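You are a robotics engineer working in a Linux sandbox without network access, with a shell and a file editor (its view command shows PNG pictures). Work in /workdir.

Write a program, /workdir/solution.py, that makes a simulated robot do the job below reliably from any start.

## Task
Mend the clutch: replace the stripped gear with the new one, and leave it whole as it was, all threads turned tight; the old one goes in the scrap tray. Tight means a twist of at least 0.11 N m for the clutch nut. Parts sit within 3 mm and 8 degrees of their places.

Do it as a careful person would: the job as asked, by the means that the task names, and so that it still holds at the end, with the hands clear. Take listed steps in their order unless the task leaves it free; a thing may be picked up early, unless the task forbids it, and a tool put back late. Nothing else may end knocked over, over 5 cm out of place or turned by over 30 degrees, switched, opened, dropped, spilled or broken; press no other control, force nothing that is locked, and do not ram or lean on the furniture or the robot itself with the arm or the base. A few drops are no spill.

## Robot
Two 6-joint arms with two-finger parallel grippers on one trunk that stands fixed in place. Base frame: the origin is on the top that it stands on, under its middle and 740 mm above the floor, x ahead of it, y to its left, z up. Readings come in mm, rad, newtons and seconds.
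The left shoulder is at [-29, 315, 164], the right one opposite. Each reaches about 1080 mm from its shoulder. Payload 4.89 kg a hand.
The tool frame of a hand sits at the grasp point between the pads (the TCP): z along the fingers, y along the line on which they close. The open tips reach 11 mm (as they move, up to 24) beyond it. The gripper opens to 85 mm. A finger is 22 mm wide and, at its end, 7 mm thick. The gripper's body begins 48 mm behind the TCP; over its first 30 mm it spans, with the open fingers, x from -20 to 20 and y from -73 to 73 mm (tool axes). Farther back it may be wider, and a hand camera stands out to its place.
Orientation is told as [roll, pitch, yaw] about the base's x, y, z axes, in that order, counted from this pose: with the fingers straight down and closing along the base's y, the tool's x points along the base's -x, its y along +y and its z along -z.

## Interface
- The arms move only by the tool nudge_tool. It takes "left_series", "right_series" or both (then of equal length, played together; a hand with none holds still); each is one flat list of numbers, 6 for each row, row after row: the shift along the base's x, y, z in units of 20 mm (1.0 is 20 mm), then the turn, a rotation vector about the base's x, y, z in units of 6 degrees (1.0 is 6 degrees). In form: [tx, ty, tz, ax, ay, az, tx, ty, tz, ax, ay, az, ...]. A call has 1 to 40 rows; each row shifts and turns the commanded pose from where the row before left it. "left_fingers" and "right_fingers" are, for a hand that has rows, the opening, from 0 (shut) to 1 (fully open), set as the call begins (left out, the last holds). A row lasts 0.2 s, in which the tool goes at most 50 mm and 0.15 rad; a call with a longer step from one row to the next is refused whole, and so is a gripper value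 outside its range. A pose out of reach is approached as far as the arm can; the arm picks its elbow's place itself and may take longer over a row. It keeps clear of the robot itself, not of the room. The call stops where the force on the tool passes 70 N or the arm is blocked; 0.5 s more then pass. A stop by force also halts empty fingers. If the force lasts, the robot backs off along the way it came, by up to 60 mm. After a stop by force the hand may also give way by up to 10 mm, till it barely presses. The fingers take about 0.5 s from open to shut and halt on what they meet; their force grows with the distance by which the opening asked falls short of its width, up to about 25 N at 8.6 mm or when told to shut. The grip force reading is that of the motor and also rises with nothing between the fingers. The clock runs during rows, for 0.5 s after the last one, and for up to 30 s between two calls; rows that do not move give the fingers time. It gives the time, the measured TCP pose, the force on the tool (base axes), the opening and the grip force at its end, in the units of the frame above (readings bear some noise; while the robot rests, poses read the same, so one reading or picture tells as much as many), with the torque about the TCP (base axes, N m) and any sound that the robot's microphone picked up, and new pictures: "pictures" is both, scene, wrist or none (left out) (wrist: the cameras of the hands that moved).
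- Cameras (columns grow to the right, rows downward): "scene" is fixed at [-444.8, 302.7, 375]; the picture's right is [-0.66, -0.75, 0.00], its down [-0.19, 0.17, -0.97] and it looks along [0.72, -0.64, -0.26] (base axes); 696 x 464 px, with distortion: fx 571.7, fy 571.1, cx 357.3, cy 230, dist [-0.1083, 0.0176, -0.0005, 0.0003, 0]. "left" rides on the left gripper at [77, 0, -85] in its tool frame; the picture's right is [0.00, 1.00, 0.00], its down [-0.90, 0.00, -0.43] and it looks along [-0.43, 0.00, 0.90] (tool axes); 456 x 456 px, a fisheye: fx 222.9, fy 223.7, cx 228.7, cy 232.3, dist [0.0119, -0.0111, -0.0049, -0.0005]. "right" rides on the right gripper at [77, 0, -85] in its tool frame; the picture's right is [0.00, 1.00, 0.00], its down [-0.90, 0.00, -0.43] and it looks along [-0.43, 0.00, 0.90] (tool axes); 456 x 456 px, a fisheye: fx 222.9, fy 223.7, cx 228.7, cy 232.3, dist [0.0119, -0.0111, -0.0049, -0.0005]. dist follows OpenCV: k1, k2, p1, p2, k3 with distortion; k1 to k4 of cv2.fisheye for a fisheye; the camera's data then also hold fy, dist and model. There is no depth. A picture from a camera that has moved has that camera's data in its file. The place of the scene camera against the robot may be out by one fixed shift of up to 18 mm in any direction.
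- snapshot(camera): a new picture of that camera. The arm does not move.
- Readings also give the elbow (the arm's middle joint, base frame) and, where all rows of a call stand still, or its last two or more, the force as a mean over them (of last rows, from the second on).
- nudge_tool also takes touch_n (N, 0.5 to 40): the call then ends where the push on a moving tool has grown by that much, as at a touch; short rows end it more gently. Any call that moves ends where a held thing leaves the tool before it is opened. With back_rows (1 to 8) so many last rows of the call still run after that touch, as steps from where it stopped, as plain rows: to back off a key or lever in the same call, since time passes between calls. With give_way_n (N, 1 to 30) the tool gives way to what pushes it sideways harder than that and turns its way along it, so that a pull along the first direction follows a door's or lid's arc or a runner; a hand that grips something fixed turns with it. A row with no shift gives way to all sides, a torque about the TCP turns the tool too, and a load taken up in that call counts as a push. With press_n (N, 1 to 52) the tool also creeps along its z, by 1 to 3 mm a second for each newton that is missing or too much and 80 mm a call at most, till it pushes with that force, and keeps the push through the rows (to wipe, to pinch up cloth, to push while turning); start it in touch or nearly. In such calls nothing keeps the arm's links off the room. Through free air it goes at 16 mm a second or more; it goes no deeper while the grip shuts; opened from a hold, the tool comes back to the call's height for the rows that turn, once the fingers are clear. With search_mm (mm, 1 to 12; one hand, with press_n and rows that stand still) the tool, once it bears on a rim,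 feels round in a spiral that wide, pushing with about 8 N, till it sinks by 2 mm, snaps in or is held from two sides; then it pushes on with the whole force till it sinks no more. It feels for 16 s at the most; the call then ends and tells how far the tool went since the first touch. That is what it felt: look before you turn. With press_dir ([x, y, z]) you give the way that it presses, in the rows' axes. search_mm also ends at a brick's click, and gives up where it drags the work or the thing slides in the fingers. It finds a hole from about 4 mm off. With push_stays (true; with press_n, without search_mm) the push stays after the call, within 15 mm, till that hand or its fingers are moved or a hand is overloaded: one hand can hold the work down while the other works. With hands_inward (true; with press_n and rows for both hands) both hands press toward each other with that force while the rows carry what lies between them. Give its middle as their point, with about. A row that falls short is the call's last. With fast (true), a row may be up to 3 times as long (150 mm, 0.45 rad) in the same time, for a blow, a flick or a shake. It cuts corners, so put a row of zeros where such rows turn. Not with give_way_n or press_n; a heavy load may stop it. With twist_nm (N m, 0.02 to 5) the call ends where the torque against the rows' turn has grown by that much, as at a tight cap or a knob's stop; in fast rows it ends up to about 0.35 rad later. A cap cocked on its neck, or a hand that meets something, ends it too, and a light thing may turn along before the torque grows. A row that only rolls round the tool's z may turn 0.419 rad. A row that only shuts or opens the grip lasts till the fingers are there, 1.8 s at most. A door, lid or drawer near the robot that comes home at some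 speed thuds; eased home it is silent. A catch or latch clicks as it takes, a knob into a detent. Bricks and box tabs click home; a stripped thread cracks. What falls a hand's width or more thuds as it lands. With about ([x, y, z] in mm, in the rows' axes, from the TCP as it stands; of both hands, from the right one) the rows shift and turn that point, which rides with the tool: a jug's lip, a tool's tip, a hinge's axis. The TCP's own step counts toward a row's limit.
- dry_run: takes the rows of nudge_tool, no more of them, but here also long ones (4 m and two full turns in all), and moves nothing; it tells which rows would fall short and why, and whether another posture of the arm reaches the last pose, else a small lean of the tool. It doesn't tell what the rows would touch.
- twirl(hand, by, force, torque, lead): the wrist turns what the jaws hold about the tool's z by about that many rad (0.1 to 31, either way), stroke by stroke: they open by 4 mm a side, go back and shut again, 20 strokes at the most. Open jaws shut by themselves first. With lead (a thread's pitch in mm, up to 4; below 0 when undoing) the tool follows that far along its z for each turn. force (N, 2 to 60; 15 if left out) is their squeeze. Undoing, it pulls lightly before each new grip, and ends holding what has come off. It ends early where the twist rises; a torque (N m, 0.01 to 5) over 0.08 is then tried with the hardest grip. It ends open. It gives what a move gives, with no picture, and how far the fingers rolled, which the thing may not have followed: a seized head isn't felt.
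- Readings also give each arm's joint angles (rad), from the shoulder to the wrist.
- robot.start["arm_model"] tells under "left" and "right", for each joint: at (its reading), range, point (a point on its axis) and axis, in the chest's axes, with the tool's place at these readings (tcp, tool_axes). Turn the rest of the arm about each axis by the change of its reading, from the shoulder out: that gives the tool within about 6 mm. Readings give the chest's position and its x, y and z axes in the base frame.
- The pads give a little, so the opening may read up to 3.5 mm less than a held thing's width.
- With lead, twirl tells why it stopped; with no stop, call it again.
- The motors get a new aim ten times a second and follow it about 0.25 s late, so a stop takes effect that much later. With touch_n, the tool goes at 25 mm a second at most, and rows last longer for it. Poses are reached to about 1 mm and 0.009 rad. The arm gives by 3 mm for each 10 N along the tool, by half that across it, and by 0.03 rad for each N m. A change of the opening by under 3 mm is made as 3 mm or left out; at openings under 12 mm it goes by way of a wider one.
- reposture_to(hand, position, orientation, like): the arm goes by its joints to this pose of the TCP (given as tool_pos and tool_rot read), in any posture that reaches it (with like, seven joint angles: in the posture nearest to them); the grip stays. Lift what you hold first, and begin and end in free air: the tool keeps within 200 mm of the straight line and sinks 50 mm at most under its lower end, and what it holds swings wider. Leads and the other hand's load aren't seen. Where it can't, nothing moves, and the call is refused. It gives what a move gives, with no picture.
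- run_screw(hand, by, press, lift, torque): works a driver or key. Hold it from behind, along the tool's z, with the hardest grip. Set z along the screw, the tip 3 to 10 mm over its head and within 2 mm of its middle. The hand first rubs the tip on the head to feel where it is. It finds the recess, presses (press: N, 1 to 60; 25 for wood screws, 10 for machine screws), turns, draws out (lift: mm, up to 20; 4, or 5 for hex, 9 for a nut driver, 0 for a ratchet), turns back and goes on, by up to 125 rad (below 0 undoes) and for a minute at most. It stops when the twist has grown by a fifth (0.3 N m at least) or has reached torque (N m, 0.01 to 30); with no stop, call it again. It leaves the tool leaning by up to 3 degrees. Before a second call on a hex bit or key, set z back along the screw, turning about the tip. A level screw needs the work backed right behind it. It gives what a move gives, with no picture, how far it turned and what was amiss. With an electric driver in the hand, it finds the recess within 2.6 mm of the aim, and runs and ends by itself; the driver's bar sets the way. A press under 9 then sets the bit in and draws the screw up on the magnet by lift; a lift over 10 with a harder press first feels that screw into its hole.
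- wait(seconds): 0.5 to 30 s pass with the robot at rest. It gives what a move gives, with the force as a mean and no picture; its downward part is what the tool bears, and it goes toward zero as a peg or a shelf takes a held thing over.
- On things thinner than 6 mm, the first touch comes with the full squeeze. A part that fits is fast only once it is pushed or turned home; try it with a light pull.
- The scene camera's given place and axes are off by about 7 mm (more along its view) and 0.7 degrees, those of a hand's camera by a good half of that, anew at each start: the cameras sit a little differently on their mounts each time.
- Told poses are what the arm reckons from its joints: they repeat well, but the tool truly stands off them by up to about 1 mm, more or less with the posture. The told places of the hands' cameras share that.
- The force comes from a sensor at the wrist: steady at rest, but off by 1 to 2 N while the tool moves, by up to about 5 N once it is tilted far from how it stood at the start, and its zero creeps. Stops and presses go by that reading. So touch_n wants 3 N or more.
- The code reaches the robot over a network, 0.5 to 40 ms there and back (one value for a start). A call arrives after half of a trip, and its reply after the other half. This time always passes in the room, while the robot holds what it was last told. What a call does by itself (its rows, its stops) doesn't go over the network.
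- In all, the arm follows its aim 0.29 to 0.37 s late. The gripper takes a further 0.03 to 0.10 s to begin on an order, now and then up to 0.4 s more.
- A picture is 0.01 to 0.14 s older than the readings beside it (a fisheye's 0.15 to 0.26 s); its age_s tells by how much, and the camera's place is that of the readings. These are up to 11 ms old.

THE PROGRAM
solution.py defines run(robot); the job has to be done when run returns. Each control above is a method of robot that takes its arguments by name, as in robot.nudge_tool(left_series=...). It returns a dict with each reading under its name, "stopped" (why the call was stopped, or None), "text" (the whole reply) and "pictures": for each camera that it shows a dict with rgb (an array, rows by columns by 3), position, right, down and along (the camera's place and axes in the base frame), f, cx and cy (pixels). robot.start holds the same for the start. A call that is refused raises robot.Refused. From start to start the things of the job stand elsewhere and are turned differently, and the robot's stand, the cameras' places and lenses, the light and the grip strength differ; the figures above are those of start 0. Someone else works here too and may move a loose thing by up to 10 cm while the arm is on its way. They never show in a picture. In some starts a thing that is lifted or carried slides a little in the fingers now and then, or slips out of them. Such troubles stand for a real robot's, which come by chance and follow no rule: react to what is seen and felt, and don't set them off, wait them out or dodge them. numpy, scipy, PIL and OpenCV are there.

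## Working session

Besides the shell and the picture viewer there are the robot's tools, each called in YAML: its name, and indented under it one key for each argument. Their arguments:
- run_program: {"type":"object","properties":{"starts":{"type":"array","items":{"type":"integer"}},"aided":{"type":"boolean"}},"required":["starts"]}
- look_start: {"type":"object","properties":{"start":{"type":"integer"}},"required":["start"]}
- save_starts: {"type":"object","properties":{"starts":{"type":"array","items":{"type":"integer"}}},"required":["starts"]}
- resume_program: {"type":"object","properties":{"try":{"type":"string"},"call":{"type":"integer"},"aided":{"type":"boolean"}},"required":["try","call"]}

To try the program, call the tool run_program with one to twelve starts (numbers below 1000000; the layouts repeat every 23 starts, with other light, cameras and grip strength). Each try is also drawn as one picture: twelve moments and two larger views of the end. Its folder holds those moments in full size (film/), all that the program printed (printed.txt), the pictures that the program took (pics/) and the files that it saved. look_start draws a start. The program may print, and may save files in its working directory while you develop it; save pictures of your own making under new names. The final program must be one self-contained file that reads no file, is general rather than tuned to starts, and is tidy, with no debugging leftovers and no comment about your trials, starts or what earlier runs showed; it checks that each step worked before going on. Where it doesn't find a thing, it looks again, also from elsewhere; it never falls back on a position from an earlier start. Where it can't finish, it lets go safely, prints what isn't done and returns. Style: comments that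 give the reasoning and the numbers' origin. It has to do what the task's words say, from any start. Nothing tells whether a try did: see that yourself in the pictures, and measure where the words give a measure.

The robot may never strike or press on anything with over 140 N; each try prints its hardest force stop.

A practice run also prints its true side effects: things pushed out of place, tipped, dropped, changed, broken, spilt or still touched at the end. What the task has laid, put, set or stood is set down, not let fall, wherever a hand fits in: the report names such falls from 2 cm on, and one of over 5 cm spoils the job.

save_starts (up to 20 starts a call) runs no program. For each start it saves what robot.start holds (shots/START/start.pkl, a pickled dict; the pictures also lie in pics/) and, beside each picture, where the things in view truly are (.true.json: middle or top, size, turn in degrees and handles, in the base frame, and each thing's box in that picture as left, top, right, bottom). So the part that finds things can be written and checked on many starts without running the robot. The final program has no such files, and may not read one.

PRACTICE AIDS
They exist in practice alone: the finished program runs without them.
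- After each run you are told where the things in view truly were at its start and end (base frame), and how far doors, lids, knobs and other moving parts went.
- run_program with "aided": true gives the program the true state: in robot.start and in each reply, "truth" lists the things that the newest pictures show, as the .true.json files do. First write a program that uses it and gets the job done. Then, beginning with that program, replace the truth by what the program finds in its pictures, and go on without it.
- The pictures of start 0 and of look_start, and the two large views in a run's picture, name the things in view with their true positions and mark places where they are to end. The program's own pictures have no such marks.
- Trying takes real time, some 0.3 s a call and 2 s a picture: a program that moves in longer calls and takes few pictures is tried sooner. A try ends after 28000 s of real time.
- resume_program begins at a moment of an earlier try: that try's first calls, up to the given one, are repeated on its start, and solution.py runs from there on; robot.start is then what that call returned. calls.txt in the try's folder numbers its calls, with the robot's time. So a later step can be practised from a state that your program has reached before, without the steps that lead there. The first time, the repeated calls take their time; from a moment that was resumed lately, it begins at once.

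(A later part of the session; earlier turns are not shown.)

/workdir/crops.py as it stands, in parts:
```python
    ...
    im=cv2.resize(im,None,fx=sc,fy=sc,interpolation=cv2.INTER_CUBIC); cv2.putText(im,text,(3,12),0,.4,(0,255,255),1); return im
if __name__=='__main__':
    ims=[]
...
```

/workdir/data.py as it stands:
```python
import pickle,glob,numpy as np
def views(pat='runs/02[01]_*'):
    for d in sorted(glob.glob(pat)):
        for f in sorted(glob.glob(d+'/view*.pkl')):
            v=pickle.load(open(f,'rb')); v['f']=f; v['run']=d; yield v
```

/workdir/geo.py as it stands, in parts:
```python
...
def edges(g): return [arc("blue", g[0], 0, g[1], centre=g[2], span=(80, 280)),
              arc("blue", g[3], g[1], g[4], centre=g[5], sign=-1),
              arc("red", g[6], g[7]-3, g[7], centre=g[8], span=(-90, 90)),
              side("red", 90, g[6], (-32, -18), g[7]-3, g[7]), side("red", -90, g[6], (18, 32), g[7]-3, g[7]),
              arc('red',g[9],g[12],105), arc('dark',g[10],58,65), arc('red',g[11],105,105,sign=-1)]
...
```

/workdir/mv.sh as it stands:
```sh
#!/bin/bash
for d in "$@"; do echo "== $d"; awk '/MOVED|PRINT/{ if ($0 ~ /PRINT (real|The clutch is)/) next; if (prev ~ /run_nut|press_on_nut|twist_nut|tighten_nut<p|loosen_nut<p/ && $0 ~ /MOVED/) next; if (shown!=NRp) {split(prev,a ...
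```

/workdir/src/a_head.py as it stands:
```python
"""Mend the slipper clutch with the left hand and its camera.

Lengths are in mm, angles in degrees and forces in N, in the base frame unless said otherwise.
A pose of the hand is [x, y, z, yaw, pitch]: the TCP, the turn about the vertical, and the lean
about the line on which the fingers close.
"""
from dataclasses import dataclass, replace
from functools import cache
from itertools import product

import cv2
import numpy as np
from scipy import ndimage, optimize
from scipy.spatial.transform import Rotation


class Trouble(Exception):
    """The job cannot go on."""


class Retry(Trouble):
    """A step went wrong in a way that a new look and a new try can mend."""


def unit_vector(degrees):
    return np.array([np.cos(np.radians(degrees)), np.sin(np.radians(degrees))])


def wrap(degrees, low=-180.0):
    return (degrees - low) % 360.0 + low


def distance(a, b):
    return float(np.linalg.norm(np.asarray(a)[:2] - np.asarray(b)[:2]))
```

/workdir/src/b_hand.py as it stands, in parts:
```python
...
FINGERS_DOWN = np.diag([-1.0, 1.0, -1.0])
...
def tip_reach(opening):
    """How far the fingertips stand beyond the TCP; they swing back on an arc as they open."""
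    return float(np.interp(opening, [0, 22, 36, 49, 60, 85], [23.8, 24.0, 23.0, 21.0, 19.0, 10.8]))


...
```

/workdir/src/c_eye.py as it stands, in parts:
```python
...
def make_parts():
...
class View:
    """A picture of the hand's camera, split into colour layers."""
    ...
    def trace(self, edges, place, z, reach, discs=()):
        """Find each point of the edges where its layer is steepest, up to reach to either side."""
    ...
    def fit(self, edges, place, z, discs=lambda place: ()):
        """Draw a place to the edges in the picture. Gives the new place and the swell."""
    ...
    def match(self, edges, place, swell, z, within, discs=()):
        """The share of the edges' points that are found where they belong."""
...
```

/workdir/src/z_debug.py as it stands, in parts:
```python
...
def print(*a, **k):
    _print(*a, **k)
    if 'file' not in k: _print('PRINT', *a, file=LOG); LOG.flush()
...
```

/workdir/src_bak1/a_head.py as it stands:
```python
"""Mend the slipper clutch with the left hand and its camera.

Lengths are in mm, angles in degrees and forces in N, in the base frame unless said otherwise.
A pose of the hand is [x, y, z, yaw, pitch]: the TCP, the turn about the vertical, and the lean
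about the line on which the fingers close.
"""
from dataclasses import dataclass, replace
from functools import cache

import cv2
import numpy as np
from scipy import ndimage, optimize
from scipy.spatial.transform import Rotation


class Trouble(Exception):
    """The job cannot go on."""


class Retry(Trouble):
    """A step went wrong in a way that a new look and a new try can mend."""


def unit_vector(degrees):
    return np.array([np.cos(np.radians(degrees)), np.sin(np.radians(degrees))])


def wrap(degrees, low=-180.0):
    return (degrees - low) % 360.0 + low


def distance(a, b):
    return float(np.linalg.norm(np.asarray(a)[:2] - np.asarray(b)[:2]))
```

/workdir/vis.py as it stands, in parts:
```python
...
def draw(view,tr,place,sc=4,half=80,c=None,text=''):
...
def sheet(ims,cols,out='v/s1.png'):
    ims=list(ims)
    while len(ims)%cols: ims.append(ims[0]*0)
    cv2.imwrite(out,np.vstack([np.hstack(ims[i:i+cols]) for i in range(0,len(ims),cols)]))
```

run_program:
  starts: [12,14,15,16,17,18,19,20,21,22,24,56]
  aided: true

```text
start 12: the program ran to its end; ended at 570 s after 407 calls; force stops 0; side effects: none; picture: runs/030_start12/film.png
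truly, at the start (base frame, mm): drive unit middle [60.0, -130.0, 51.0], turned -74.0 degrees; new gear middle [253.0, -245.0, 17.0], turned -124.0 degrees; pressure plate middle [60.0, -131.0, 71.0], turned -74.0 degrees; clutch spring middle [60.0, -131.0, 85.0], turned -74.0 degrees; clutch nut middle [60.0, -131.0, 98.0], turned -74.0 degrees; stripped gear middle [60.0, -131.0, 62.0], turned -74.0 degrees; scrap tray top [238.0, -102.0, 4.0], turned 98.0 degrees; leaflet middle [429.0, -190.0, 133.0], turned -90.0 degrees; gear stand middle [253.0, -245.0, 9.0], turned -124.0 degrees; scrap tray middle [238.0, -102.0, 11.0], turned 98.0 degrees
truly, at the end (base frame, mm): drive unit middle [61.0, -132.0, 51.0], turned -72.0 degrees; new gear middle [61.0, -134.0, 61.0], turned 160.0 degrees; pressure plate middle [61.0, -134.0, 71.0], turned -82.0 degrees; clutch nut middle [61.0, -134.0, 98.0], turned 25.0 degrees; stripped gear middle [238.0, -103.0, 8.0], turned 5.0 degrees; scrap tray top [238.0, -102.0, 4.0], turned 98.0 degrees; leaflet middle [429.0, -190.0, 133.0], turned -90.0 degrees; scrap tray middle [238.0, -102.0, 11.0], turned 98.0 degrees; gear stand middle [253.0, -244.0, 9.0], turned -124.0 degrees
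The clutch is mended.
real 353 {'drive unit': ([61.0, -132.0, 51.0], 0, -72.0), 'clutch nut': ([61.0, -134.0, 98.0], 0, 25.0)}

start 14: the program ran to its end; ended at 557 s after 409 calls; force stops 0; side effects: none; picture: runs/030_start14/film.png
truly, at the start (base frame, mm): drive unit middle [266.0, -194.0, 51.0], turned -116.0 degrees; new gear middle [173.0, -331.0, 17.0], turned -101.0 degrees; pressure plate middle [265.0, -196.0, 71.0], turned -116.0 degrees; clutch spring middle [265.0, -196.0, 85.0], turned -116.0 degrees; clutch nut middle [265.0, -196.0, 98.0], turned -116.0 degrees; stripped gear middle [265.0, -196.0, 62.0], turned -116.0 degrees; scrap tray top [200.0, -25.0, 4.0], turned -90.0 degrees; leaflet middle [431.0, -164.0, 133.0], turned -90.0 degrees; scrap tray middle [200.0, -25.0, 11.0], turned -90.0 degrees; yellow plug middle [180.0, 253.0, 5.0], turned -90.0 degrees
truly, at the end (base frame, mm): drive unit middle [267.0, -193.0, 51.0], turned -117.0 degrees; new gear middle [266.0, -195.0, 61.0], turned -42.0 degrees; pressure plate middle [266.0, -195.0, 71.0], turned -113.0 degrees; clutch nut middle [266.0, -195.0, 98.0], turned -34.0 degrees; stripped gear middle [201.0, -25.0, 8.0], turned 177.0 degrees; scrap tray top [200.0, -25.0, 4.0], turned -90.0 degrees; leaflet middle [431.0, -164.0, 133.0], turned -90.0 degrees; scrap tray middle [200.0, -25.0, 11.0], turned -90.0 degrees; gear stand middle [173.0, -331.0, 9.0], turned -101.0 degrees
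The clutch is mended.
real 351 {'drive unit': ([267.0, -193.0, 51.0], 0, -117.0), 'clutch nut': ([266.0, -195.0, 98.0], 0, -34.0)}

start 15: the program ran to its end; ended at 573 s after 410 calls; force stops 0; side effects: none; picture: runs/030_start15/film.png
truly, at the start (base frame, mm): drive unit middle [266.0, -177.0, 51.0], turned -74.0 degrees; new gear middle [255.0, -300.0, 17.0], turned -86.0 degrees; pressure plate middle [267.0, -179.0, 71.0], turned -74.0 degrees; clutch spring middle [267.0, -179.0, 85.0], turned -74.0 degrees; clutch nut middle [267.0, -179.0, 98.0], turned -74.0 degrees; stripped gear middle [267.0, -179.0, 62.0], turned -74.0 degrees; scrap tray top [110.0, -182.0, 4.0], turned -167.0 degrees; leaflet middle [430.0, -186.0, 133.0], turned -90.0 degrees; gear stand middle [255.0, -300.0, 9.0], turned -86.0 degrees
truly, at the end (base frame, mm): drive unit middle [268.0, -181.0, 51.0], turned -75.0 degrees; new gear middle [269.0, -183.0, 61.0], turned 179.0 degrees; pressure plate middle [269.0, -183.0, 71.0], turned -87.0 degrees; clutch spring middle [268.0, -183.0, 85.0], turned -22.0 degrees; clutch nut middle [268.0, -183.0, 98.0], turned 2.0 degrees; stripped gear middle [110.0, -181.0, 8.0], turned 5.0 degrees; scrap tray top [110.0, -182.0, 4.0], turned -167.0 degrees; leaflet middle [430.0, -186.0, 133.0], turned -90.0 degrees; scrap tray middle [110.0, -182.0, 11.0], turned -167.0 degrees; gear stand middle [255.0, -300.0, 9.0], turned -86.0 degrees
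The clutch is mended.
real 341 {'drive unit': ([268.0, -181.0, 51.0], 0, -75.0), 'clutch nut': ([268.0, -183.0, 98.0], 0, 2.0)}

start 16: the program ran to its end; ended at 553 s after 409 calls; force stops 0; side effects: none; picture: runs/030_start16/film.png
truly, at the start (base frame, mm): drive unit middle [83.0, -141.0, 51.0], turned -101.0 degrees; new gear middle [216.0, -352.0, 17.0], turned -113.0 degrees; pressure plate middle [82.0, -143.0, 71.0], turned -101.0 degrees; clutch spring middle [82.0, -143.0, 85.0], turned -101.0 degrees; clutch nut middle [82.0, -143.0, 98.0], turned -101.0 degrees; stripped gear middle [82.0, -143.0, 62.0], turned -101.0 degrees; scrap tray top [205.0, -220.0, 4.0], turned 57.0 degrees; leaflet middle [407.0, -196.0, 133.0], turned -93.0 degrees; gear stand middle [216.0, -352.0, 9.0], turned -113.0 degrees; scrap tray middle [205.0, -220.0, 11.0], turned 57.0 degrees
truly, at the end (base frame, mm): drive unit middle [83.0, -144.0, 51.0], turned -106.0 degrees; new gear middle [83.0, -145.0, 61.0], turned -44.0 degrees; pressure plate middle [83.0, -145.0, 71.0], turned -102.0 degrees; clutch spring middle [83.0, -145.0, 85.0], turned 115.0 degrees; clutch nut middle [82.0, -146.0, 98.0], turned -31.0 degrees; stripped gear middle [206.0, -222.0, 8.0], turned -175.0 degrees; scrap tray top [205.0, -220.0, 4.0], turned 57.0 degrees; leaflet middle [407.0, -196.0, 133.0], turned -93.0 degrees; scrap tray middle [205.0, -220.0, 11.0], turned 57.0 degrees; gear stand middle [216.0, -352.0, 9.0], turned -113.0 degrees
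The clutch is mended.
real 349 {'drive unit': ([83.0, -144.0, 51.0], 0, -106.0), 'clutch nut': ([82.0, -146.0, 98.0], 0, -31.0)}

start 17: the program ran to its end; ended at 563 s after 405 calls; force stops 0; side effects: none; picture: runs/030_start17/film.png
truly, at the start (base frame, mm): drive unit middle [289.0, -310.0, 51.0], turned -88.0 degrees; new gear middle [151.0, -313.0, 17.0], turned -100.0 degrees; pressure plate middle [289.0, -312.0, 71.0], turned -88.0 degrees; clutch spring middle [289.0, -312.0, 85.0], turned -88.0 degrees; clutch nut middle [289.0, -312.0, 98.0], turned -88.0 degrees; stripped gear middle [289.0, -312.0, 62.0], turned -88.0 degrees; scrap tray top [173.0, -171.0, 4.0], turned -111.0 degrees; leaflet middle [429.0, -190.0, 133.0], turned -90.0 degrees; gear stand middle [151.0, -313.0, 9.0], turned -100.0 degrees
truly, at the end (base frame, mm): drive unit middle [292.0, -313.0, 51.0], turned -84.0 degrees; new gear middle [292.0, -314.0, 61.0], turned 170.0 degrees; pressure plate middle [292.0, -314.0, 71.0], turned -10.0 degrees; clutch nut middle [292.0, -315.0, 98.0], turned -26.0 degrees; stripped gear middle [174.0, -171.0, 8.0], turned -6.0 degrees; scrap tray top [173.0, -171.0, 4.0], turned -111.0 degrees; scrap tray middle [173.0, -171.0, 11.0], turned -111.0 degrees; leaflet middle [429.0, -190.0, 133.0], turned -90.0 degrees; gear stand middle [151.0, -313.0, 9.0], turned -100.0 degrees
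The clutch is mended.
real 356 {'drive unit': ([292.0, -313.0, 51.0], 0, -84.0), 'clutch nut': ([292.0, -315.0, 98.0], 0, -26.0)}

start 18: the program ran to its end; ended at 629 s after 475 calls; force stops 0; side effects: none; picture: runs/030_start18/film.png
truly, at the start (base frame, mm): drive unit middle [103.0, -195.0, 51.0], turned -42.0 degrees; new gear middle [146.0, -307.0, 17.0], turned -83.0 degrees; pressure plate middle [104.0, -197.0, 71.0], turned -42.0 degrees; clutch spring middle [104.0, -197.0, 85.0], turned -42.0 degrees; clutch nut middle [104.0, -197.0, 98.0], turned -42.0 degrees; stripped gear middle [104.0, -197.0, 62.0], turned -42.0 degrees; scrap tray top [200.0, -25.0, 4.0], turned -90.0 degrees; leaflet middle [398.0, -162.0, 133.0], turned -89.0 degrees; scrap tray middle [200.0, -25.0, 11.0], turned -90.0 degrees
truly, at the end (base frame, mm): drive unit middle [102.0, -198.0, 51.0], turned -44.0 degrees; new gear middle [103.0, -199.0, 61.0], turned -27.0 degrees; pressure plate middle [103.0, -199.0, 71.0], turned -38.0 degrees; clutch nut middle [103.0, -199.0, 98.0], turned 71.0 degrees; stripped gear middle [200.0, -25.0, 8.0], turned 5.0 degrees; scrap tray top [200.0, -25.0, 4.0], turned -90.0 degrees; leaflet middle [398.0, -162.0, 133.0], turned -89.0 degrees; gear stand middle [146.0, -307.0, 9.0], turned -83.0 degrees; scrap tray middle [200.0, -25.0, 11.0], turned -90.0 degrees
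the clutch spring has slid in the fingers; trying again
the clutch spring has slid in the fingers; trying again
The clutch is mended.
real 394 {'drive unit': ([102.0, -198.0, 51.0], 0, -44.0), 'clutch nut': ([103.0, -199.0, 98.0], 0, 71.0)}

start 19: the program ran to its end; ended at 555 s after 402 calls; force stops 0; side effects: none; picture: runs/030_start19/film.png
truly, at the start (base frame, mm): drive unit middle [71.0, -187.0, 51.0], turned -77.0 degrees; new gear middle [198.0, -332.0, 17.0], turned -64.0 degrees; pressure plate middle [71.0, -189.0, 71.0], turned -77.0 degrees; clutch spring middle [71.0, -189.0, 85.0], turned -77.0 degrees; clutch nut middle [71.0, -189.0, 98.0], turned -77.0 degrees; stripped gear middle [71.0, -189.0, 62.0], turned -77.0 degrees; scrap tray top [200.0, -25.0, 4.0], turned -90.0 degrees; leaflet middle [406.0, -81.0, 133.0], turned -85.0 degrees; gear stand middle [198.0, -332.0, 9.0], turned -64.0 degrees; scrap tray middle [200.0, -25.0, 11.0], turned -90.0 degrees
truly, at the end (base frame, mm): drive unit middle [75.0, -191.0, 51.0], turned -75.0 degrees; new gear middle [76.0, -193.0, 61.0], turned -144.0 degrees; pressure plate middle [75.0, -193.0, 71.0], turned -85.0 degrees; clutch spring middle [75.0, -193.0, 85.0], turned -37.0 degrees; clutch nut middle [75.0, -193.0, 98.0], turned 20.0 degrees; stripped gear middle [201.0, -25.0, 8.0], turned 5.0 degrees; scrap tray top [200.0, -25.0, 4.0], turned -90.0 degrees; leaflet middle [406.0, -81.0, 133.0], turned -85.0 degrees; gear stand middle [198.0, -331.0, 9.0], turned -64.0 degrees; scrap tray middle [200.0, -25.0, 11.0], turned -90.0 degrees
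The clutch is mended.
real 341 {'drive unit': ([75.0, -191.0, 51.0], 0, -75.0), 'clutch nut': ([75.0, -193.0, 98.0], 0, 20.0)}

start 20: the program ran to its end; ended at 564 s after 405 calls; force stops 0; side effects: none; picture: runs/030_start20/film.png
truly, at the start (base frame, mm): drive unit middle [262.0, -116.0, 51.0], turned -120.0 degrees; new gear middle [199.0, -336.0, 17.0], turned -127.0 degrees; pressure plate middle [261.0, -118.0, 71.0], turned -120.0 degrees; clutch spring middle [261.0, -118.0, 85.0], turned -120.0 degrees; clutch nut middle [261.0, -118.0, 98.0], turned -120.0 degrees; stripped gear middle [261.0, -118.0, 62.0], turned -120.0 degrees; scrap tray top [122.0, -145.0, 4.0], turned -178.0 degrees; leaflet middle [429.0, -190.0, 133.0], turned -90.0 degrees; gear stand middle [199.0, -336.0, 9.0], turned -127.0 degrees
truly, at the end (base frame, mm): drive unit middle [267.0, -122.0, 51.0], turned -130.0 degrees; new gear middle [265.0, -124.0, 61.0], turned -82.0 degrees; pressure plate middle [265.0, -124.0, 71.0], turned -135.0 degrees; clutch spring middle [266.0, -124.0, 85.0], turned -124.0 degrees; clutch nut middle [265.0, -124.0, 98.0], turned -42.0 degrees; stripped gear middle [122.0, -146.0, 8.0], turned -174.0 degrees; scrap tray top [122.0, -145.0, 4.0], turned -178.0 degrees; leaflet middle [429.0, -190.0, 133.0], turned -90.0 degrees; scrap tray middle [122.0, -145.0, 11.0], turned -178.0 degrees; gear stand middle [199.0, -336.0, 9.0], turned -127.0 degrees
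The clutch is mended.
real 335 {'drive unit': ([267.0, -122.0, 51.0], 0, -130.0), 'clutch nut': ([265.0, -124.0, 98.0], 0, -42.0)}

start 21: the program ran to its end; ended at 579 s after 412 calls; force stops 0; side effects: none; picture: runs/030_start21/film.png
truly, at the start (base frame, mm): drive unit middle [243.0, -163.0, 51.0], turned -65.0 degrees; new gear middle [257.0, -293.0, 17.0], turned -64.0 degrees; pressure plate middle [243.0, -165.0, 71.0], turned -65.0 degrees; clutch spring middle [243.0, -165.0, 85.0], turned -65.0 degrees; clutch nut middle [243.0, -165.0, 98.0], turned -65.0 degrees; stripped gear middle [243.0, -165.0, 62.0], turned -65.0 degrees; scrap tray top [94.0, -222.0, 4.0], turned 20.0 degrees; leaflet middle [420.0, -178.0, 133.0], turned -92.0 degrees
truly, at the end (base frame, mm): drive unit middle [245.0, -168.0, 51.0], turned -62.0 degrees; new gear middle [246.0, -169.0, 61.0], turned -132.0 degrees; pressure plate middle [246.0, -169.0, 71.0], turned -67.0 degrees; clutch nut middle [246.0, -169.0, 98.0], turned -32.0 degrees; stripped gear middle [95.0, -223.0, 8.0], turned 5.0 degrees; scrap tray top [94.0, -222.0, 4.0], turned 20.0 degrees; leaflet middle [420.0, -178.0, 133.0], turned -92.0 degrees; scrap tray middle [94.0, -222.0, 11.0], turned 20.0 degrees; gear stand middle [257.0, -293.0, 9.0], turned -64.0 degrees
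The clutch is mended.
real 348 {'drive unit': ([245.0, -168.0, 51.0], 0, -62.0), 'clutch nut': ([246.0, -169.0, 98.0], 0, -32.0)}

start 22: the program ran to its end; ended at 674 s after 475 calls; force stops 0; side effects: none; picture: runs/030_start22/film.png
truly, at the start (base frame, mm): drive unit middle [62.0, -178.0, 51.0], turned -40.0 degrees; new gear middle [208.0, -378.0, 17.0], turned -107.0 degrees; pressure plate middle [63.0, -180.0, 71.0], turned -40.0 degrees; clutch spring middle [63.0, -180.0, 85.0], turned -40.0 degrees; clutch nut middle [63.0, -180.0, 98.0], turned -40.0 degrees; stripped gear middle [63.0, -180.0, 62.0], turned -40.0 degrees; scrap tray top [219.0, -136.0, 4.0], turned 174.0 degrees; leaflet middle [425.0, -229.0, 133.0], turned -88.0 degrees; scrap tray middle [219.0, -136.0, 11.0], turned 174.0 degrees; gear stand middle [208.0, -378.0, 9.0], turned -107.0 degrees; yellow plug middle [180.0, 253.0, 5.0], turned -90.0 degrees
truly, at the end (base frame, mm): drive unit middle [60.0, -182.0, 51.0], turned -40.0 degrees; new gear middle [61.0, -183.0, 61.0], turned -166.0 degrees; pressure plate middle [61.0, -183.0, 71.0], turned -45.0 degrees; clutch nut middle [61.0, -183.0, 98.0], turned -12.0 degrees; stripped gear middle [220.0, -136.0, 8.0], turned 5.0 degrees; scrap tray top [219.0, -136.0, 4.0], turned 174.0 degrees; scrap tray middle [219.0, -136.0, 11.0], turned 174.0 degrees; leaflet middle [425.0, -229.0, 133.0], turned -88.0 degrees; gear stand middle [208.0, -378.0, 9.0], turned -107.0 degrees
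the new gear has slid in the fingers; trying again
the clutch spring has slid in the fingers; trying again
The clutch is mended.
real 405 {'drive unit': ([60.0, -182.0, 51.0], 0, -40.0), 'clutch nut': ([61.0, -183.0, 98.0], 0, -12.0)}

start 24: the program ran to its end; ended at 613 s after 668 calls; force stops 0; side effects: none; picture: runs/030_start24/film.png
truly, at the start (base frame, mm): drive unit middle [136.0, -205.0, 51.0], turned -86.0 degrees; new gear middle [161.0, -327.0, 17.0], turned -110.0 degrees; pressure plate middle [136.0, -207.0, 71.0], turned -86.0 degrees; clutch spring middle [136.0, -207.0, 85.0], turned -86.0 degrees; clutch nut middle [136.0, -207.0, 98.0], turned -86.0 degrees; stripped gear middle [136.0, -207.0, 62.0], turned -86.0 degrees; scrap tray top [150.0, -25.0, 4.0], turned -90.0 degrees; leaflet middle [329.0, -108.0, 133.0], turned -82.0 degrees; gear stand middle [161.0, -327.0, 9.0], turned -110.0 degrees; scrap tray middle [150.0, -25.0, 11.0], turned -90.0 degrees
truly, at the end (base frame, mm): drive unit middle [145.0, -210.0, 51.0], turned -89.0 degrees; new gear middle [144.0, -212.0, 61.0], turned -76.0 degrees; pressure plate middle [145.0, -212.0, 71.0], turned -85.0 degrees; clutch spring middle [144.0, -212.0, 85.0], turned -124.0 degrees; clutch nut middle [145.0, -212.0, 98.0], turned -12.0 degrees; stripped gear middle [152.0, -26.0, 8.0], turned 4.0 degrees; scrap tray top [150.0, -25.0, 4.0], turned -90.0 degrees; leaflet middle [329.0, -108.0, 133.0], turned -82.0 degrees; gear stand middle [160.0, -327.0, 9.0], turned -110.0 degrees; scrap tray middle [150.0, -25.0, 11.0], turned -90.0 degrees
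The clutch is mended.
real 393 {'drive unit': ([145.0, -210.0, 51.0], 0, -89.0), 'clutch nut': ([145.0, -212.0, 98.0], 0, -12.0)}

start 56: the program ran to its end; ended at 590 s after 430 calls; force stops 0; side effects: none; picture: runs/030_start56/film.png
truly, at the start (base frame, mm): drive unit middle [162.0, -200.0, 51.0], turned -85.0 degrees; new gear middle [34.0, -288.0, 17.0], turned -60.0 degrees; pressure plate middle [163.0, -202.0, 71.0], turned -85.0 degrees; clutch spring middle [163.0, -202.0, 85.0], turned -85.0 degrees; clutch nut middle [163.0, -202.0, 98.0], turned -85.0 degrees; stripped gear middle [163.0, -202.0, 62.0], turned -85.0 degrees; scrap tray top [150.0, -25.0, 4.0], turned -90.0 degrees; leaflet middle [375.0, -140.0, 133.0], turned -84.0 degrees; scrap tray middle [150.0, -25.0, 11.0], turned -90.0 degrees
truly, at the end (base frame, mm): drive unit middle [167.0, -206.0, 51.0], turned -90.0 degrees; new gear middle [167.0, -208.0, 61.0], turned -96.0 degrees; pressure plate middle [167.0, -208.0, 71.0], turned -93.0 degrees; clutch spring middle [167.0, -208.0, 85.0], turned -61.0 degrees; clutch nut middle [167.0, -208.0, 98.0], turned -14.0 degrees; stripped gear middle [149.0, -24.0, 8.0], turned 5.0 degrees; scrap tray top [150.0, -25.0, 4.0], turned -90.0 degrees; leaflet middle [375.0, -140.0, 133.0], turned -84.0 degrees; scrap tray middle [150.0, -25.0, 11.0], turned -90.0 degrees; gear stand middle [34.0, -288.0, 9.0], turned -60.0 degrees
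The clutch is mended.
real 367 {'drive unit': ([167.0, -206.0, 51.0], 0, -90.0), 'clutch nut': ([167.0, -208.0, 98.0], 0, -14.0)}
```

```bash
cd /workdir && N=10 ./mv.sh runs/030_*; grep -h "= posture" runs/030_*/log.txt | cut -c1-170; grep "= held_shift clutch spring" runs/030_*/log.txt | cut -c6-90 | tr '\n' ';'
```

```text
== runs/030_start12
== runs/030_start14
  @273 400.7 go<take_from_table<fetch<put_on
      MOVED clutch nut [180, -180, 7] -> [182, -177, 7] rel [-30, 1.1, 145.1] -> [-0.7, -1.8, 64.6] tilt 0 0 yaw -10 -10
  @275 401.5 picture<view<_dbg_view<take_from_table
      MOVED clutch nut [182, -177, 7] -> [213, -99, 7] rel [-0.7, -1.8, 64.6] -> [-27.2, -81.5, 65] tilt 0 0 yaw -10 -8
== runs/030_start15
== runs/030_start16
== runs/030_start17
== runs/030_start18
  @247 365.3 picture<view<_dbg_view<look_at
PRINT the clutch spring has slid in the fingers; trying again
  @284 412.3 picture<view<_dbg_view<look_at
PRINT the clutch spring has slid in the fingers; trying again
== runs/030_start19
== runs/030_start20
== runs/030_start21
== runs/030_start22
  @193 311.6 picture<view<_dbg_view<look_at
PRINT the new gear has slid in the fingers; trying again
  @276 428.3 picture<view<_dbg_view<look_at
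PRINT the clutch spring has slid in the fingers; trying again
  @320 484.4 mount<put_on<persist<run
      MOVED clutch spring [65, -183, 108] -> [65, -183, 108] rel [1.3, 0.2, 18.9] -> [1.2, -0.1, 18.1] tilt 0 4 yaw -98 -98
  @337 502.7 fingers<release<mount<put_on
      MOVED clutch spring [64, -182, 85] -> [64, -182, 85] rel [1, -0.3, 18.8] -> [1, -0.3, 18.8] tilt 5 0 yaw -102 -102
  @358 528.6 fingers<close_on<take_from_table<fetch
      MOVED clutch nut [111, -110, 7] -> [111, -112, 7] rel [-0.1, 1.3, 19.2] -> [0.6, -0.6, 19.1] tilt 0 4 yaw 18 18
== runs/030_start24
  @241 356.4 go<take_from_table<fetch<put_on
      MOVED clutch spring [70, -131, 7] -> [38, -140, 7] rel [-29.5, 0.3, 145.2] -> [-30.4, 15.3, 65] tilt 0 2 yaw -82 -83
  @243 357.2 picture<view<_dbg_view<take_from_table
      MOVED clutch spring [38, -140, 7] -> [19, -146, 7] rel [-30.4, 15.3, 65] -> [-48.4, 24.9, 64.8] tilt 2 0 yaw -83 -83
== runs/030_start56
  @156 247.1 go<set_down<lay_aside<take_off
      MOVED pressure plate [165, -205, 114] -> [99, -130, 33] rel [-0.1, -0.2, 23.3] -> [0.4, -0.2, 20.2] tilt 0 0 yaw -80 -72
  @242 378.8 go<take_from_table<fetch<put_on
      MOVED clutch spring [231, -280, 7] -> [233, -263, 7] rel [-31.7, -1.2, 144.5] -> [-0.7, 17.3, 64.9] tilt 0 1 yaw -49 -49
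  @244 379.7 picture<view<_dbg_view<take_from_table
      MOVED clutch spring [233, -263, 7] -> [240, -226, 7] rel [-0.7, 17.3, 64.9] -> [-1.5, 54.8, 64.5] tilt 1 0 yaw -49 -49
   = posture clutch spring [ 139.3 -149. ] [   0. 2010.] ([(0, (13.7)), (90, (23.3))], array([0.55, 0.27]))
   = posture clutch nut [130.  -90.8] [    0. -1585.] ([(0, (8.3)), (45, (21.8)), (90, (39.1)), (180, (37.5))], array([0.4 , 0.05]))
   = posture clutch spring [ 210.2 -130.4] [    0. -2435.] ([(0, (10.8)), (90, (32.7))], array([ 0.47, -0.12]))
   = posture clutch nut [ 180.1 -180.1] [   0. 2550.] ([(0, (6.7)), (45, (20.4)), (90, (37.1)), (180, (47.0))], array([0.34, 0.23]))
   = posture clutch spring [ 210.6 -219.6] [    0. -3000.] ([(0, (7.6)), (90, (31.4))], array([0.35, 0.13]))
   = posture clutch nut [210.4 -80.4] [  0. -10.] ([(0, (8.8)), (45, (14.5)), (90, (32.0)), (180, (48.3))], array([0.38, 0.62]))
   = posture clutch spring [ 146.8 -141.7] [  0. -75.] ([(0, (9.4)), (90, (29.2))], array([ 0.42, -0.11]))
   = posture clutch nut [170.5 -80.8] [ 0. 10.] ([(0, (6.5)), (45, (17.7)), (90, (31.8)), (180, (51.4))], array([0.34, 0.07]))
   = posture clutch spring [ 230.1 -260. ] [   0. 3475.] ([(0, (11.1)), (90, (28.2))], array([ 0.46, -0.2 ]))
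   = posture clutch nut [ 269.8 -210.1] [    0. -3425.] ([(0, (6.4)), (45, (20.6)), (90, (35.7)), (180, (47.9))], array([0.32, 0.04]))
   = posture clutch spring [ 110.1 -100.6] [   0. 1530.] ([(0, (9.8)), (90, (31.0))], array([0.42, 0.24]))
   = posture clutch spring [111.6 -98.4] [ 0. 50.] ([(0, (13.6)), (90, (32.5))], array([0.53, 0.28]))
   = posture clutch spring [ 211.1 -198.8] [ 0. 10.] ([(0, (11.6)), (90, (31.1))], array([0.49, 0.65]))
   = posture clutch nut [ 171.  -139.5] [    0. -2180.] ([(0, (10.7)), (45, (22.4)), (90, (40.7)), (180, (39.8))], array([0.47, 0.32]))
   = posture clutch spring [ 120.  -110.2] [    0. -1630.] ([(0, (9.6)), (90, (26.7))], array([0.43, 0.21]))
   = posture clutch nut [ 159.4 -169.9] [   0. 2290.] ([(0, (8.4)), (45, (19.0)), (90, (35.2)), (180, (45.3))], array([0.39, 0.18]))
   = posture clutch spring [261.  -10.2] [   0. 2570.] ([(0, (15.7)), (90, (31.5))], array([0.59, 0.35]))
   = posture clutch nut [200.6 -40.2] [   0. 2050.] ([(0, (12.1)), (45, (20.3)), (90, (36.2)), (180, (44.2))], array([0.5 , 0.13]))
   = posture clutch spring [ 200.8 -218.7] [  0. -65.] ([(0, (7.6)), (90, (30.1))], array([0.37, 0.04]))
   = posture clutch nut [259.8 -59.5] [   0. 2670.] ([(0, (6.2)), (45, (18.8)), (90, (36.7)), (180, (44.6))], array([0.32, 0.14]))
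   = posture clutch spring [ 130.7 -149.8] [    0. -1995.] ([(0, (10.3)), (90, (33.6))], array([ 0.44, -0.14]))
   = posture clutch spring [ 151.7 -219.1] [ 0. 40.] ([(0, (9.6)), (90, (32.5))], array([0.42, 0.15]))
   = posture clutch nut [ 110.7 -110.7] [  0. -10.] ([(0, (10.6)), (45, (16.3)), (90, (31.4)), (180, (52.4))], array([0.46, 0.38]))
   = posture clutch spring [  70.6 -129.9] [    0. -1470.] ([(0, (12.3)), (90, (28.2))], array([0.49, 0.14]))
   = posture clutch nut [  50.4 -199. ] [    0. -2085.] ([(0, (12.6)), (45, (24.2)), (90, (40.6)), (180, (35.5))], array([0.51, 0.01]))
   = posture clutch spring [ 230.5 -279.8] [    0. -3620.] ([(0, (11.0)), (90, (24.9))], array([0.46, 0.21]))
   = posture clutch nut [  69.9 -180. ] [    0. -1935.] ([(0, (8.5)), (45, (20.6)), (90, (38.3)), (180, (38.7))], array([ 0.39, -0.04]))
030_start12/log.txt:   = held_shift clutch spring -0.01;030_start14/log.txt:   = held_shift clutch spring 0.6;030_start15/log.txt:   = held_shift clutch spring 0.3;030_start16/log.txt:   = held_shift clutch spring -0.1;030_start17/log.txt:   = held_shift clutch spring -0.07;030_start18/log.txt:   = held_shift clutch spring None;030_start18/log.txt:   = held_shift clutch spring None;030_start18/log.txt:   = held_shift clutch spring 1.33;030_start19/log.txt:   = held_shift clutch spring 0.36;030_start20/log.txt:   = held_shift clutch spring 0.51;030_start21/log.txt:   = held_shift clutch spring -0.01;030_start22/log.txt:   = held_shift clutch spring None;030_start22/log.txt:   = held_shift clutch spring -0.07;030_start22/log.txt:   = held_shift clutch spring 0.03;030_start24/log.txt:   = held_shift clutch spring 0.42;030_start56/log.txt:   = held_shift clutch spring -0.11;
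```

```bash
cd /workdir && cat > held.py <<'E'
from vis import *
import sys,re
P={p.name:p for p in make_parts()}
def cases(pat):
    for d in sorted(glob.glob(pat)):
        n=None
        for l in open(d+'/log.txt'):
            if l.startswith('   view'): n=int(l.split()[1])
            m=re.match(r'   = held_shift (\w+ \w+) (\S+)',l)
            if m:
                v=pickle.load(open(f'{d}/view{n:03d}.pkl','rb')); v['f']=f'{d[5:]}/{n}'; yield v,m[1],m[2]
if __name__=='__main__':
    ims=[]
    for v,name,res in cases('runs/0[23][40]_*'):
        if name!='clutch spring' and res!='None' and abs(float(res))<1.5: continue
        part=P[name]; w=View(v['pic'],v['mount']); yaw=Rotation.from_matrix(v['R']@FINGERS_DOWN).as_euler('xyz',degrees=True)[2]
        und=v['p']+v['R']@np.array([0,0,tip_reach(part.width)+part.tips])
        t=v['truth'].get(name); rel=None if t is None else np.round(v['R'].T@(np.array(t['centre'])-(0,0,part.height/2)-und),1)
        edge=part.edges[0]
        if edge.sign>0:
            free=np.abs(edge.normals[:,1])<0.8; edge=replace(edge,points=edge.points[free],normals=edge.normals[free])
        place,swell=w.fit([edge],np.append(und[:2],yaw),und[2]); m=w.match([edge],place,swell,und[2],1.5)
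        print(v['f'],name,res,'rel',rel,'swell',round(swell,2),'match',round(m,2))
        if res=='None' or abs(float(res))>1.2 or len(ims)<2:
            ims.append(draw(w,w.trace([edge],place,und[2],4.5),place,sc=3,half=55,text=v['f']+' '+res))
    sheet(ims,4)
E
python held.py
```

```text
024_start0/29 clutch spring 0.13 rel [-0.6  0.4  0.1] swell -1.66 match 1.0
024_start1/38 clutch spring -0.18 rel [ 1.7 -0.5 -0.5] swell -1.37 match 1.0
024_start10/19 new gear 1.51 rel [-0.5  0.3  0.2] swell 0.07 match 0.79
024_start10/23 clutch spring -0.47 rel [ 0.9 -0.3 -0.5] swell -1.25 match 1.0
024_start10/25 clutch nut None rel [  3.5   0.  -39. ] swell 0.0 match 0.0
024_start11/23 clutch spring 0.03 rel [-0.5 -0.9 -0.2] swell -1.4 match 1.0
024_start13/24 clutch spring -0.94 rel [ 1.  -0.3  0.3] swell -1.27 match 1.0
024_start2/23 clutch spring -0.72 rel [2.3 0.  0.3] swell -1.72 match 1.0
024_start3/23 clutch spring 0.11 rel [ 0.5 -0.5 -0.9] swell -1.29 match 1.0
024_start4/23 clutch spring -0.48 rel [-0.1 -0.8 -0.5] swell -1.17 match 1.0
024_start5/23 clutch spring -0.81 rel [ 0.5 -0.3 -0.5] swell -1.23 match 1.0
024_start6/27 clutch spring 2.27 rel [-0.9 -0.3 -2.8] swell -1.01 match 1.0
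024_start6/30 clutch spring 0.59 rel [ 0.3  0.2 -0.3] swell -1.49 match 1.0
024_start7/20 new gear 1.98 rel [ 0.2 -0.2  1.1] swell 0.21 match 1.0
024_start7/24 clutch spring -0.2 rel [ 1.5 -0.2  0.2] swell -1.97 match 0.94
024_start9/23 clutch spring None rel [ 0.6  0.  -0.5] swell -2.05 match 1.0
024_start9/26 clutch spring 0.59 rel [ 0.1  0.4 -1.1] swell -1.84 match 1.0
030_start12/26 clutch spring -0.01 rel [ 0.5 -0.3 -0.3] swell -1.43 match 1.0
030_start14/26 clutch spring 0.6 rel [-0.7  0.2 -0.5] swell -1.12 match 1.0
030_start15/19 new gear 1.57 rel [ 0.3  0.2 -0.7] swell -0.1 match 0.88
030_start15/26 clutch spring 0.3 rel [-0.4 -0.4 -0. ] swell -1.69 match 1.0
030_start16/26 clutch spring -0.1 rel [ 3.3  0.3 -0.4] swell -1.06 match 1.0
030_start17/26 clutch spring -0.07 rel [ 0.7 -0.  -0.8] swell -1.08 match 1.0
030_start18/26 clutch spring None rel [ 1.5  0.4 -0.3] swell -2.89 match 0.81
030_start18/32 clutch spring None rel [ 1.4  0.  -0.9] swell -2.42 match 1.0
030_start18/38 clutch spring 1.33 rel [ 0.2  0.6 -0.6] swell -1.71 match 1.0
030_start19/26 clutch spring 0.36 rel [ 0.6 -0.3  0.6] swell -1.58 match 1.0
030_start20/26 clutch spring 0.51 rel [ 0.6 -0.1 -0.8] swell -1.19 match 0.94
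030_start21/26 clutch spring -0.01 rel [ 1.   0.2 -0.8] swell -1.52 match 1.0
030_start22/19 new gear 2.1 rel [ 0.8 -0.1  0.1] swell -0.16 match 1.0
030_start22/29 clutch spring None rel [ 0.4 -0.4 -0.3] swell -2.47 match 0.94
030_start22/35 clutch spring -0.07 rel [ 0.6 -0.2 -0.4] swell -1.41 match 1.0
030_start22/36 clutch spring 0.03 rel [ 0.9 -0.5 -1.2] swell -1.63 match 1.0
030_start24/33 clutch spring 0.42 rel [ 1.1 -0.7 -0.6] swell -1.3 match 1.0
030_start56/19 new gear 1.9 rel [-1.7  0.4  0.2] swell 0.43 match 1.0
030_start56/28 clutch spring -0.11 rel [ 1.9  0.2 -0.5] swell -0.95 match 1.0
```

View /workdir/v/s1.png

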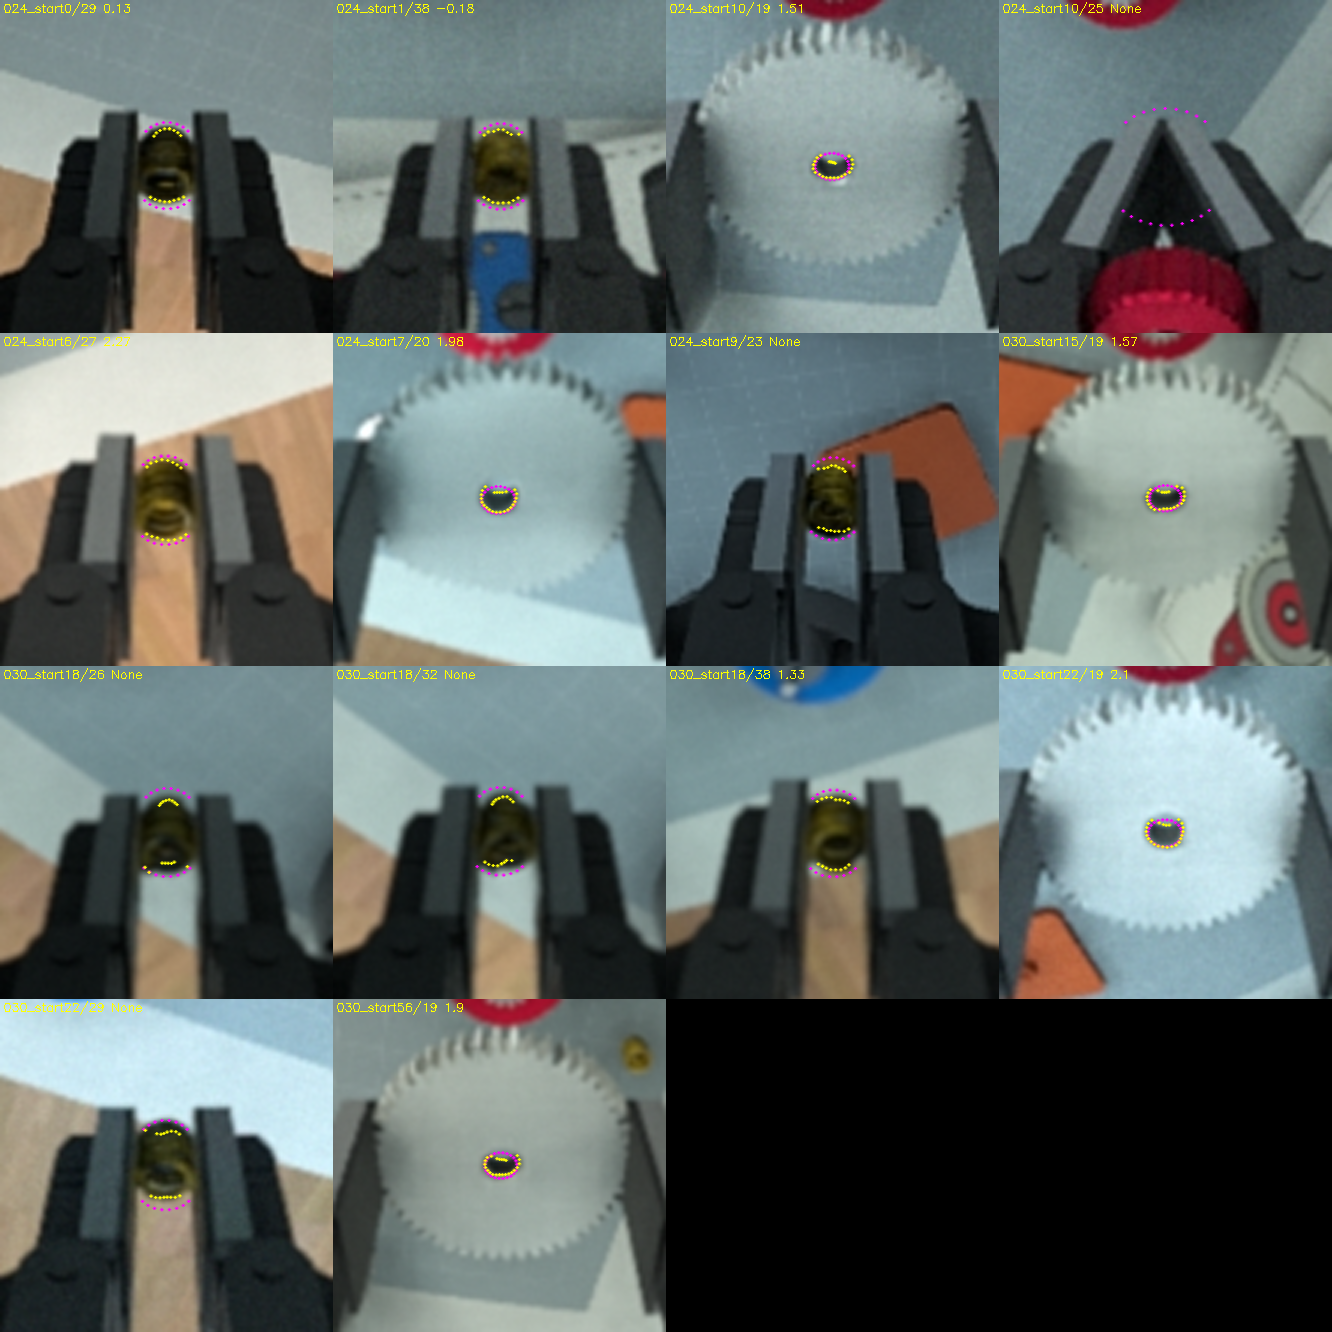

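```bash
cd /workdir && python - <<'E'
from held import *
R=collections.defaultdict(list)
for v,name,res in cases('runs/0[23][40]_*'):
    if res=='None': continue
    part=P[name]; und=v['p']+v['R']@np.array([0,0,tip_reach(part.width)+part.tips])
    t=v['truth'].get(name); rel=v['R'].T@(np.array(t['centre'])-(0,0,part.height/2)-und)
    R[name].append((float(res),*rel))
for k,a in R.items():
    a=np.array(a); print(k,len(a),'mean',a.mean(0).round(2),'sd',a.std(0).round(2),'min/max',a[:,0].min(),a[:,0].max())
E
grep -n "feel_down<mount\|mount<put_on" runs/030_start*/log.txt | grep press_n | cut -c1-200 | head
```

```text
new gear 25 mean [ 0.82  0.18 -0.15  0.16] sd [0.67 0.66 0.48 0.61] min/max -0.13 2.1
pressure plate 24 mean [ 0.54  0.46 -0.09 -0.31] sd [0.34 0.63 0.39 0.4 ] min/max -0.3 1.25
clutch spring 26 mean [ 0.12  0.66 -0.16 -0.49] sd [0.65 0.94 0.38 0.63] min/max -0.94 2.27
clutch nut 23 mean [ 0.33  0.43 -0.06 -0.59] sd [0.46 0.85 0.45 0.5 ] min/max -0.69 1.29
runs/030_start12/log.txt:224:347.4 mount<put_on<persist<run 5 None {'press_n': 6.0, 'give_way_n': 1.0} pos [60.4, -132.8, 117.4] aim [60.4, -132.8, 117.4, -79.8, -0.2] F [0.3, 0.1, 0.0] Tz 0.0 w 16.0 
runs/030_start14/log.txt:201:298.5 mount<put_on<persist<run 5 None {'press_n': 6.0, 'give_way_n': 1.0} pos [265.2, -196.5, 116.0] aim [265.2, -196.5, 116.0, -112.6, 0.0] F [0.2, -0.5, 2.2] Tz 0.02 w 4
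runs/030_start15/log.txt:225:343.0 mount<put_on<persist<run 5 None {'press_n': 6.0, 'give_way_n': 1.0} pos [266.7, -180.8, 116.4] aim [266.7, -180.8, 116.4, -80.0, 0.3] F [0.6, -0.5, 0.1] Tz -0.01 w 1
runs/030_start15/log.txt:261:396.6 mount<put_on<persist<run 5 None {'press_n': 6.0, 'give_way_n': 1.0} pos [266.3, -181.1, 114.2] aim [266.3, -181.1, 114.2, 20.1, 0.2] F [0.5, -0.1, 0.2] Tz 0.0 w 10.9
runs/030_start15/log.txt:295:437.8 mount<put_on<persist<run 5 None {'press_n': 6.0, 'give_way_n': 1.0} pos [266.6, -180.0, 123.1] aim [266.6, -180.0, 123.1, -200.1, 0.3] F [1.1, 0.7, 4.4] Tz 0.04 w 21
runs/030_start16/log.txt:203:305.3 mount<put_on<persist<run 5 None {'press_n': 6.0, 'give_way_n': 1.0} pos [81.5, -143.4, 113.4] aim [81.5, -143.4, 113.4, -100.7, -0.1] F [0.3, -0.0, 0.6] Tz 0.0 w 48.
runs/030_start16/log.txt:261:387.9 mount<put_on<persist<run 5 None {'press_n': 6.0, 'give_way_n': 1.0} pos [79.8, -142.7, 114.5] aim [79.8, -142.7, 114.5, -179.9, 0.2] F [0.1, 0.6, 0.2] Tz 0.01 w 11.3
runs/030_start17/log.txt:199:302.7 mount<put_on<persist<run 5 None {'press_n': 6.0, 'give_way_n': 1.0} pos [291.9, -313.6, 108.2] aim [291.9, -313.6, 108.2, -83.8, 0.2] F [-0.4, -0.2, 0.0] Tz 0.02 w 4
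runs/030_start18/log.txt:221:325.5 mount<put_on<persist<run 5 None {'press_n': 6.0, 'give_way_n': 1.0} pos [103.6, -196.9, 116.3] aim [103.6, -196.9, 116.3, -40.2, 0.0] F [0.9, 0.0, -0.1] Tz -0.03 w 1
runs/030_start18/log.txt:328:464.6 mount<put_on<persist<run 5 None {'press_n': 6.0, 'give_way_n': 1.0} pos [104.0, -197.4, 116.3] aim [104.0, -197.4, 116.3, -200.3, 0.3] F [0.5, 0.1, 0.2] Tz -0.01 w 1
```

```bash
cd /workdir && sed -n 218,232p runs/030_start15/log.txt | cut -c1-230; python - <<'E'
import glob,re,numpy as np,collections
R=collections.defaultdict(list)
for d in sorted(glob.glob('runs/0[23][40]_*')):
    name=None;first=None;press=0
    for l in open(d+'/log.txt'):
        m=re.match(r'   = held_shift (\w+ \w+)',l)
        if m: name=m[1];first=None;press=0;continue
        m=re.match(r'[\d.]+ (\S+) .*pos \[(.*?)\] aim \[(.*?)\] F \[(.*?)\]',l)
        if not m or not name: continue
        pos,aim,F=(np.array(eval(m[k])) for k in (2,3,4))
        if 'settle<mount' in m[1]: first=pos
        if 'give_way' in l: press=1
        if 'release<mount' in m[1] and first is not None:
            e=last[0][:2]+0.15*last[1][:2]-first[:2]; y=np.radians(aim[3]); R[name].append([*e,e@[np.cos(y),np.sin(y)],e@[-np.sin(y),np.cos(y)],press]); name=None
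        last=(pos,F)
for k,a in R.items():
    a=np.array(a); print(k,len(a),'mean',a.mean(0).round(2),'sd',a.std(0).round(2),'norms',np.sort(np.hypot(a[:,0],a[:,1]).round(1))[-6:])
E
```

```text
336.4 picture<view<_dbg_view<look_at 1 None  pos [273.7, -220.3, 151.3] aim [274.0, -220.1, 152.0, -80.0, 0.0] F [0.5, 0.6, -0.2] Tz -0.01 w 16.0 17.7 
   view 21 look_at_unit
   = find_unit [266.83, -180.88, -71.74]
   = held_shift pressure plate 0.67
337.9 go<mount<put_on<persist 2 None  pos [267.1, -180.9, 151.0] aim [266.8, -180.8, 152.0, -80.0, 0.0] F [0.9, -0.4, -0.4] Tz -0.01 w 16.0 18.1 
338.7 go<settle<mount<put_on 1 None  pos [266.9, -180.9, 134.7] aim [266.8, -180.8, 135.2, -80.0, 0.0] F [0.1, -0.4, -0.5] Tz 0.01 w 16.0 18.5 
341.3 go<feel_down<mount<put_on 12 None {'touch_n': 3.0} pos [267.0, -180.9, 128.0] aim [267.0, -180.9, 128.0, -80.0, 0.3] F [1.0, -0.5, 0.1] Tz 0.0 w 16.0 17.8 ['stopped in row 10 (left hand): the force on the tool changed by as 
343.0 mount<put_on<persist<run 5 None {'press_n': 6.0, 'give_way_n': 1.0} pos [266.7, -180.8, 116.4] aim [266.7, -180.8, 116.4, -80.0, 0.3] F [0.6, -0.5, 0.1] Tz -0.01 w 16.0 17.8 
345.6 go<feel_down<mount<put_on 10 None {'touch_n': 3.0} pos [266.8, -180.7, 99.2] aim [266.7, -180.8, 98.2, -80.0, 0.3] F [0.4, 0.5, 0.0] Tz 0.0 w 16.0 18.0 
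347.9 go<feel_down<mount<put_on 9 None {'touch_n': 3.0} pos [267.1, -181.0, 94.0] aim [267.1, -181.0, 94.0, -80.0, 0.3] F [0.6, -0.4, 0.6] Tz 0.0 w 16.0 17.8 ['stopped in row 9 (left hand): the force on the tool changed by as much
349.1 fingers<release<mount<put_on 3 19.5  pos [267.1, -181.0, 93.9] aim [267.1, -181.0, 94.0, -80.0, 0.3] F [0.7, -0.2, 0.3] Tz 0.02 w 19.2 0.0 
350.6 fingers<release<mount<put_on 3 26.0  pos [267.1, -181.0, 93.9] aim [267.1, -181.0, 94.0, -80.0, 0.3] F [0.7, -0.2, 0.2] Tz 0.01 w 26.0 0.1 
352.1 go<rise<mount<put_on 4 None  pos [266.7, -180.8, 152.0] aim [267.1, -181.0, 152.0, -80.0, 0.3] F [0.4, 0.1, -0.5] Tz -0.02 w 26.0 0.1 
353.6 go<look_at<posture<_dbg_posture 4 None  pos [204.2, -189.4, 152.2] aim [204.8, -190.5, 152.0, -80.0, 0.0] F [0.9, 0.1, -0.8] Tz -0.03 w 26.0 0.0 
354.4 picture<view<_dbg_view<look_at 1 None  pos [204.4, -189.5, 152.2] aim [204.8, -190.5, 152.0, -80.0, 0.0] F [0.7, 0.1, -0.8] Tz -0.03 w 26.0 0.0 
new gear 24 mean [-0.01 -0.04  0.06 -0.06  0.33] sd [0.38 0.3  0.34 0.34 0.47] norms [0.6 0.6 0.7 0.7 0.8 0.9]
pressure plate 24 mean [ 0.13 -0.3   0.28  0.05  0.25] sd [0.31 0.3  0.33 0.31 0.43] norms [0.6 0.7 0.8 0.9 0.9 1.1]
clutch spring 24 mean [-0.01 -0.15  0.17  0.09  0.38] sd [0.42 0.31 0.36 0.36 0.48] norms [0.6 0.7 0.9 0.9 1.  1.2]
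clutch nut 23 mean [-0.01 -0.18  0.06 -0.12  0.13] sd [0.4  0.51 0.33 0.56 0.34] norms [0.7 0.9 0.9 1.2 1.3 1.3]
```

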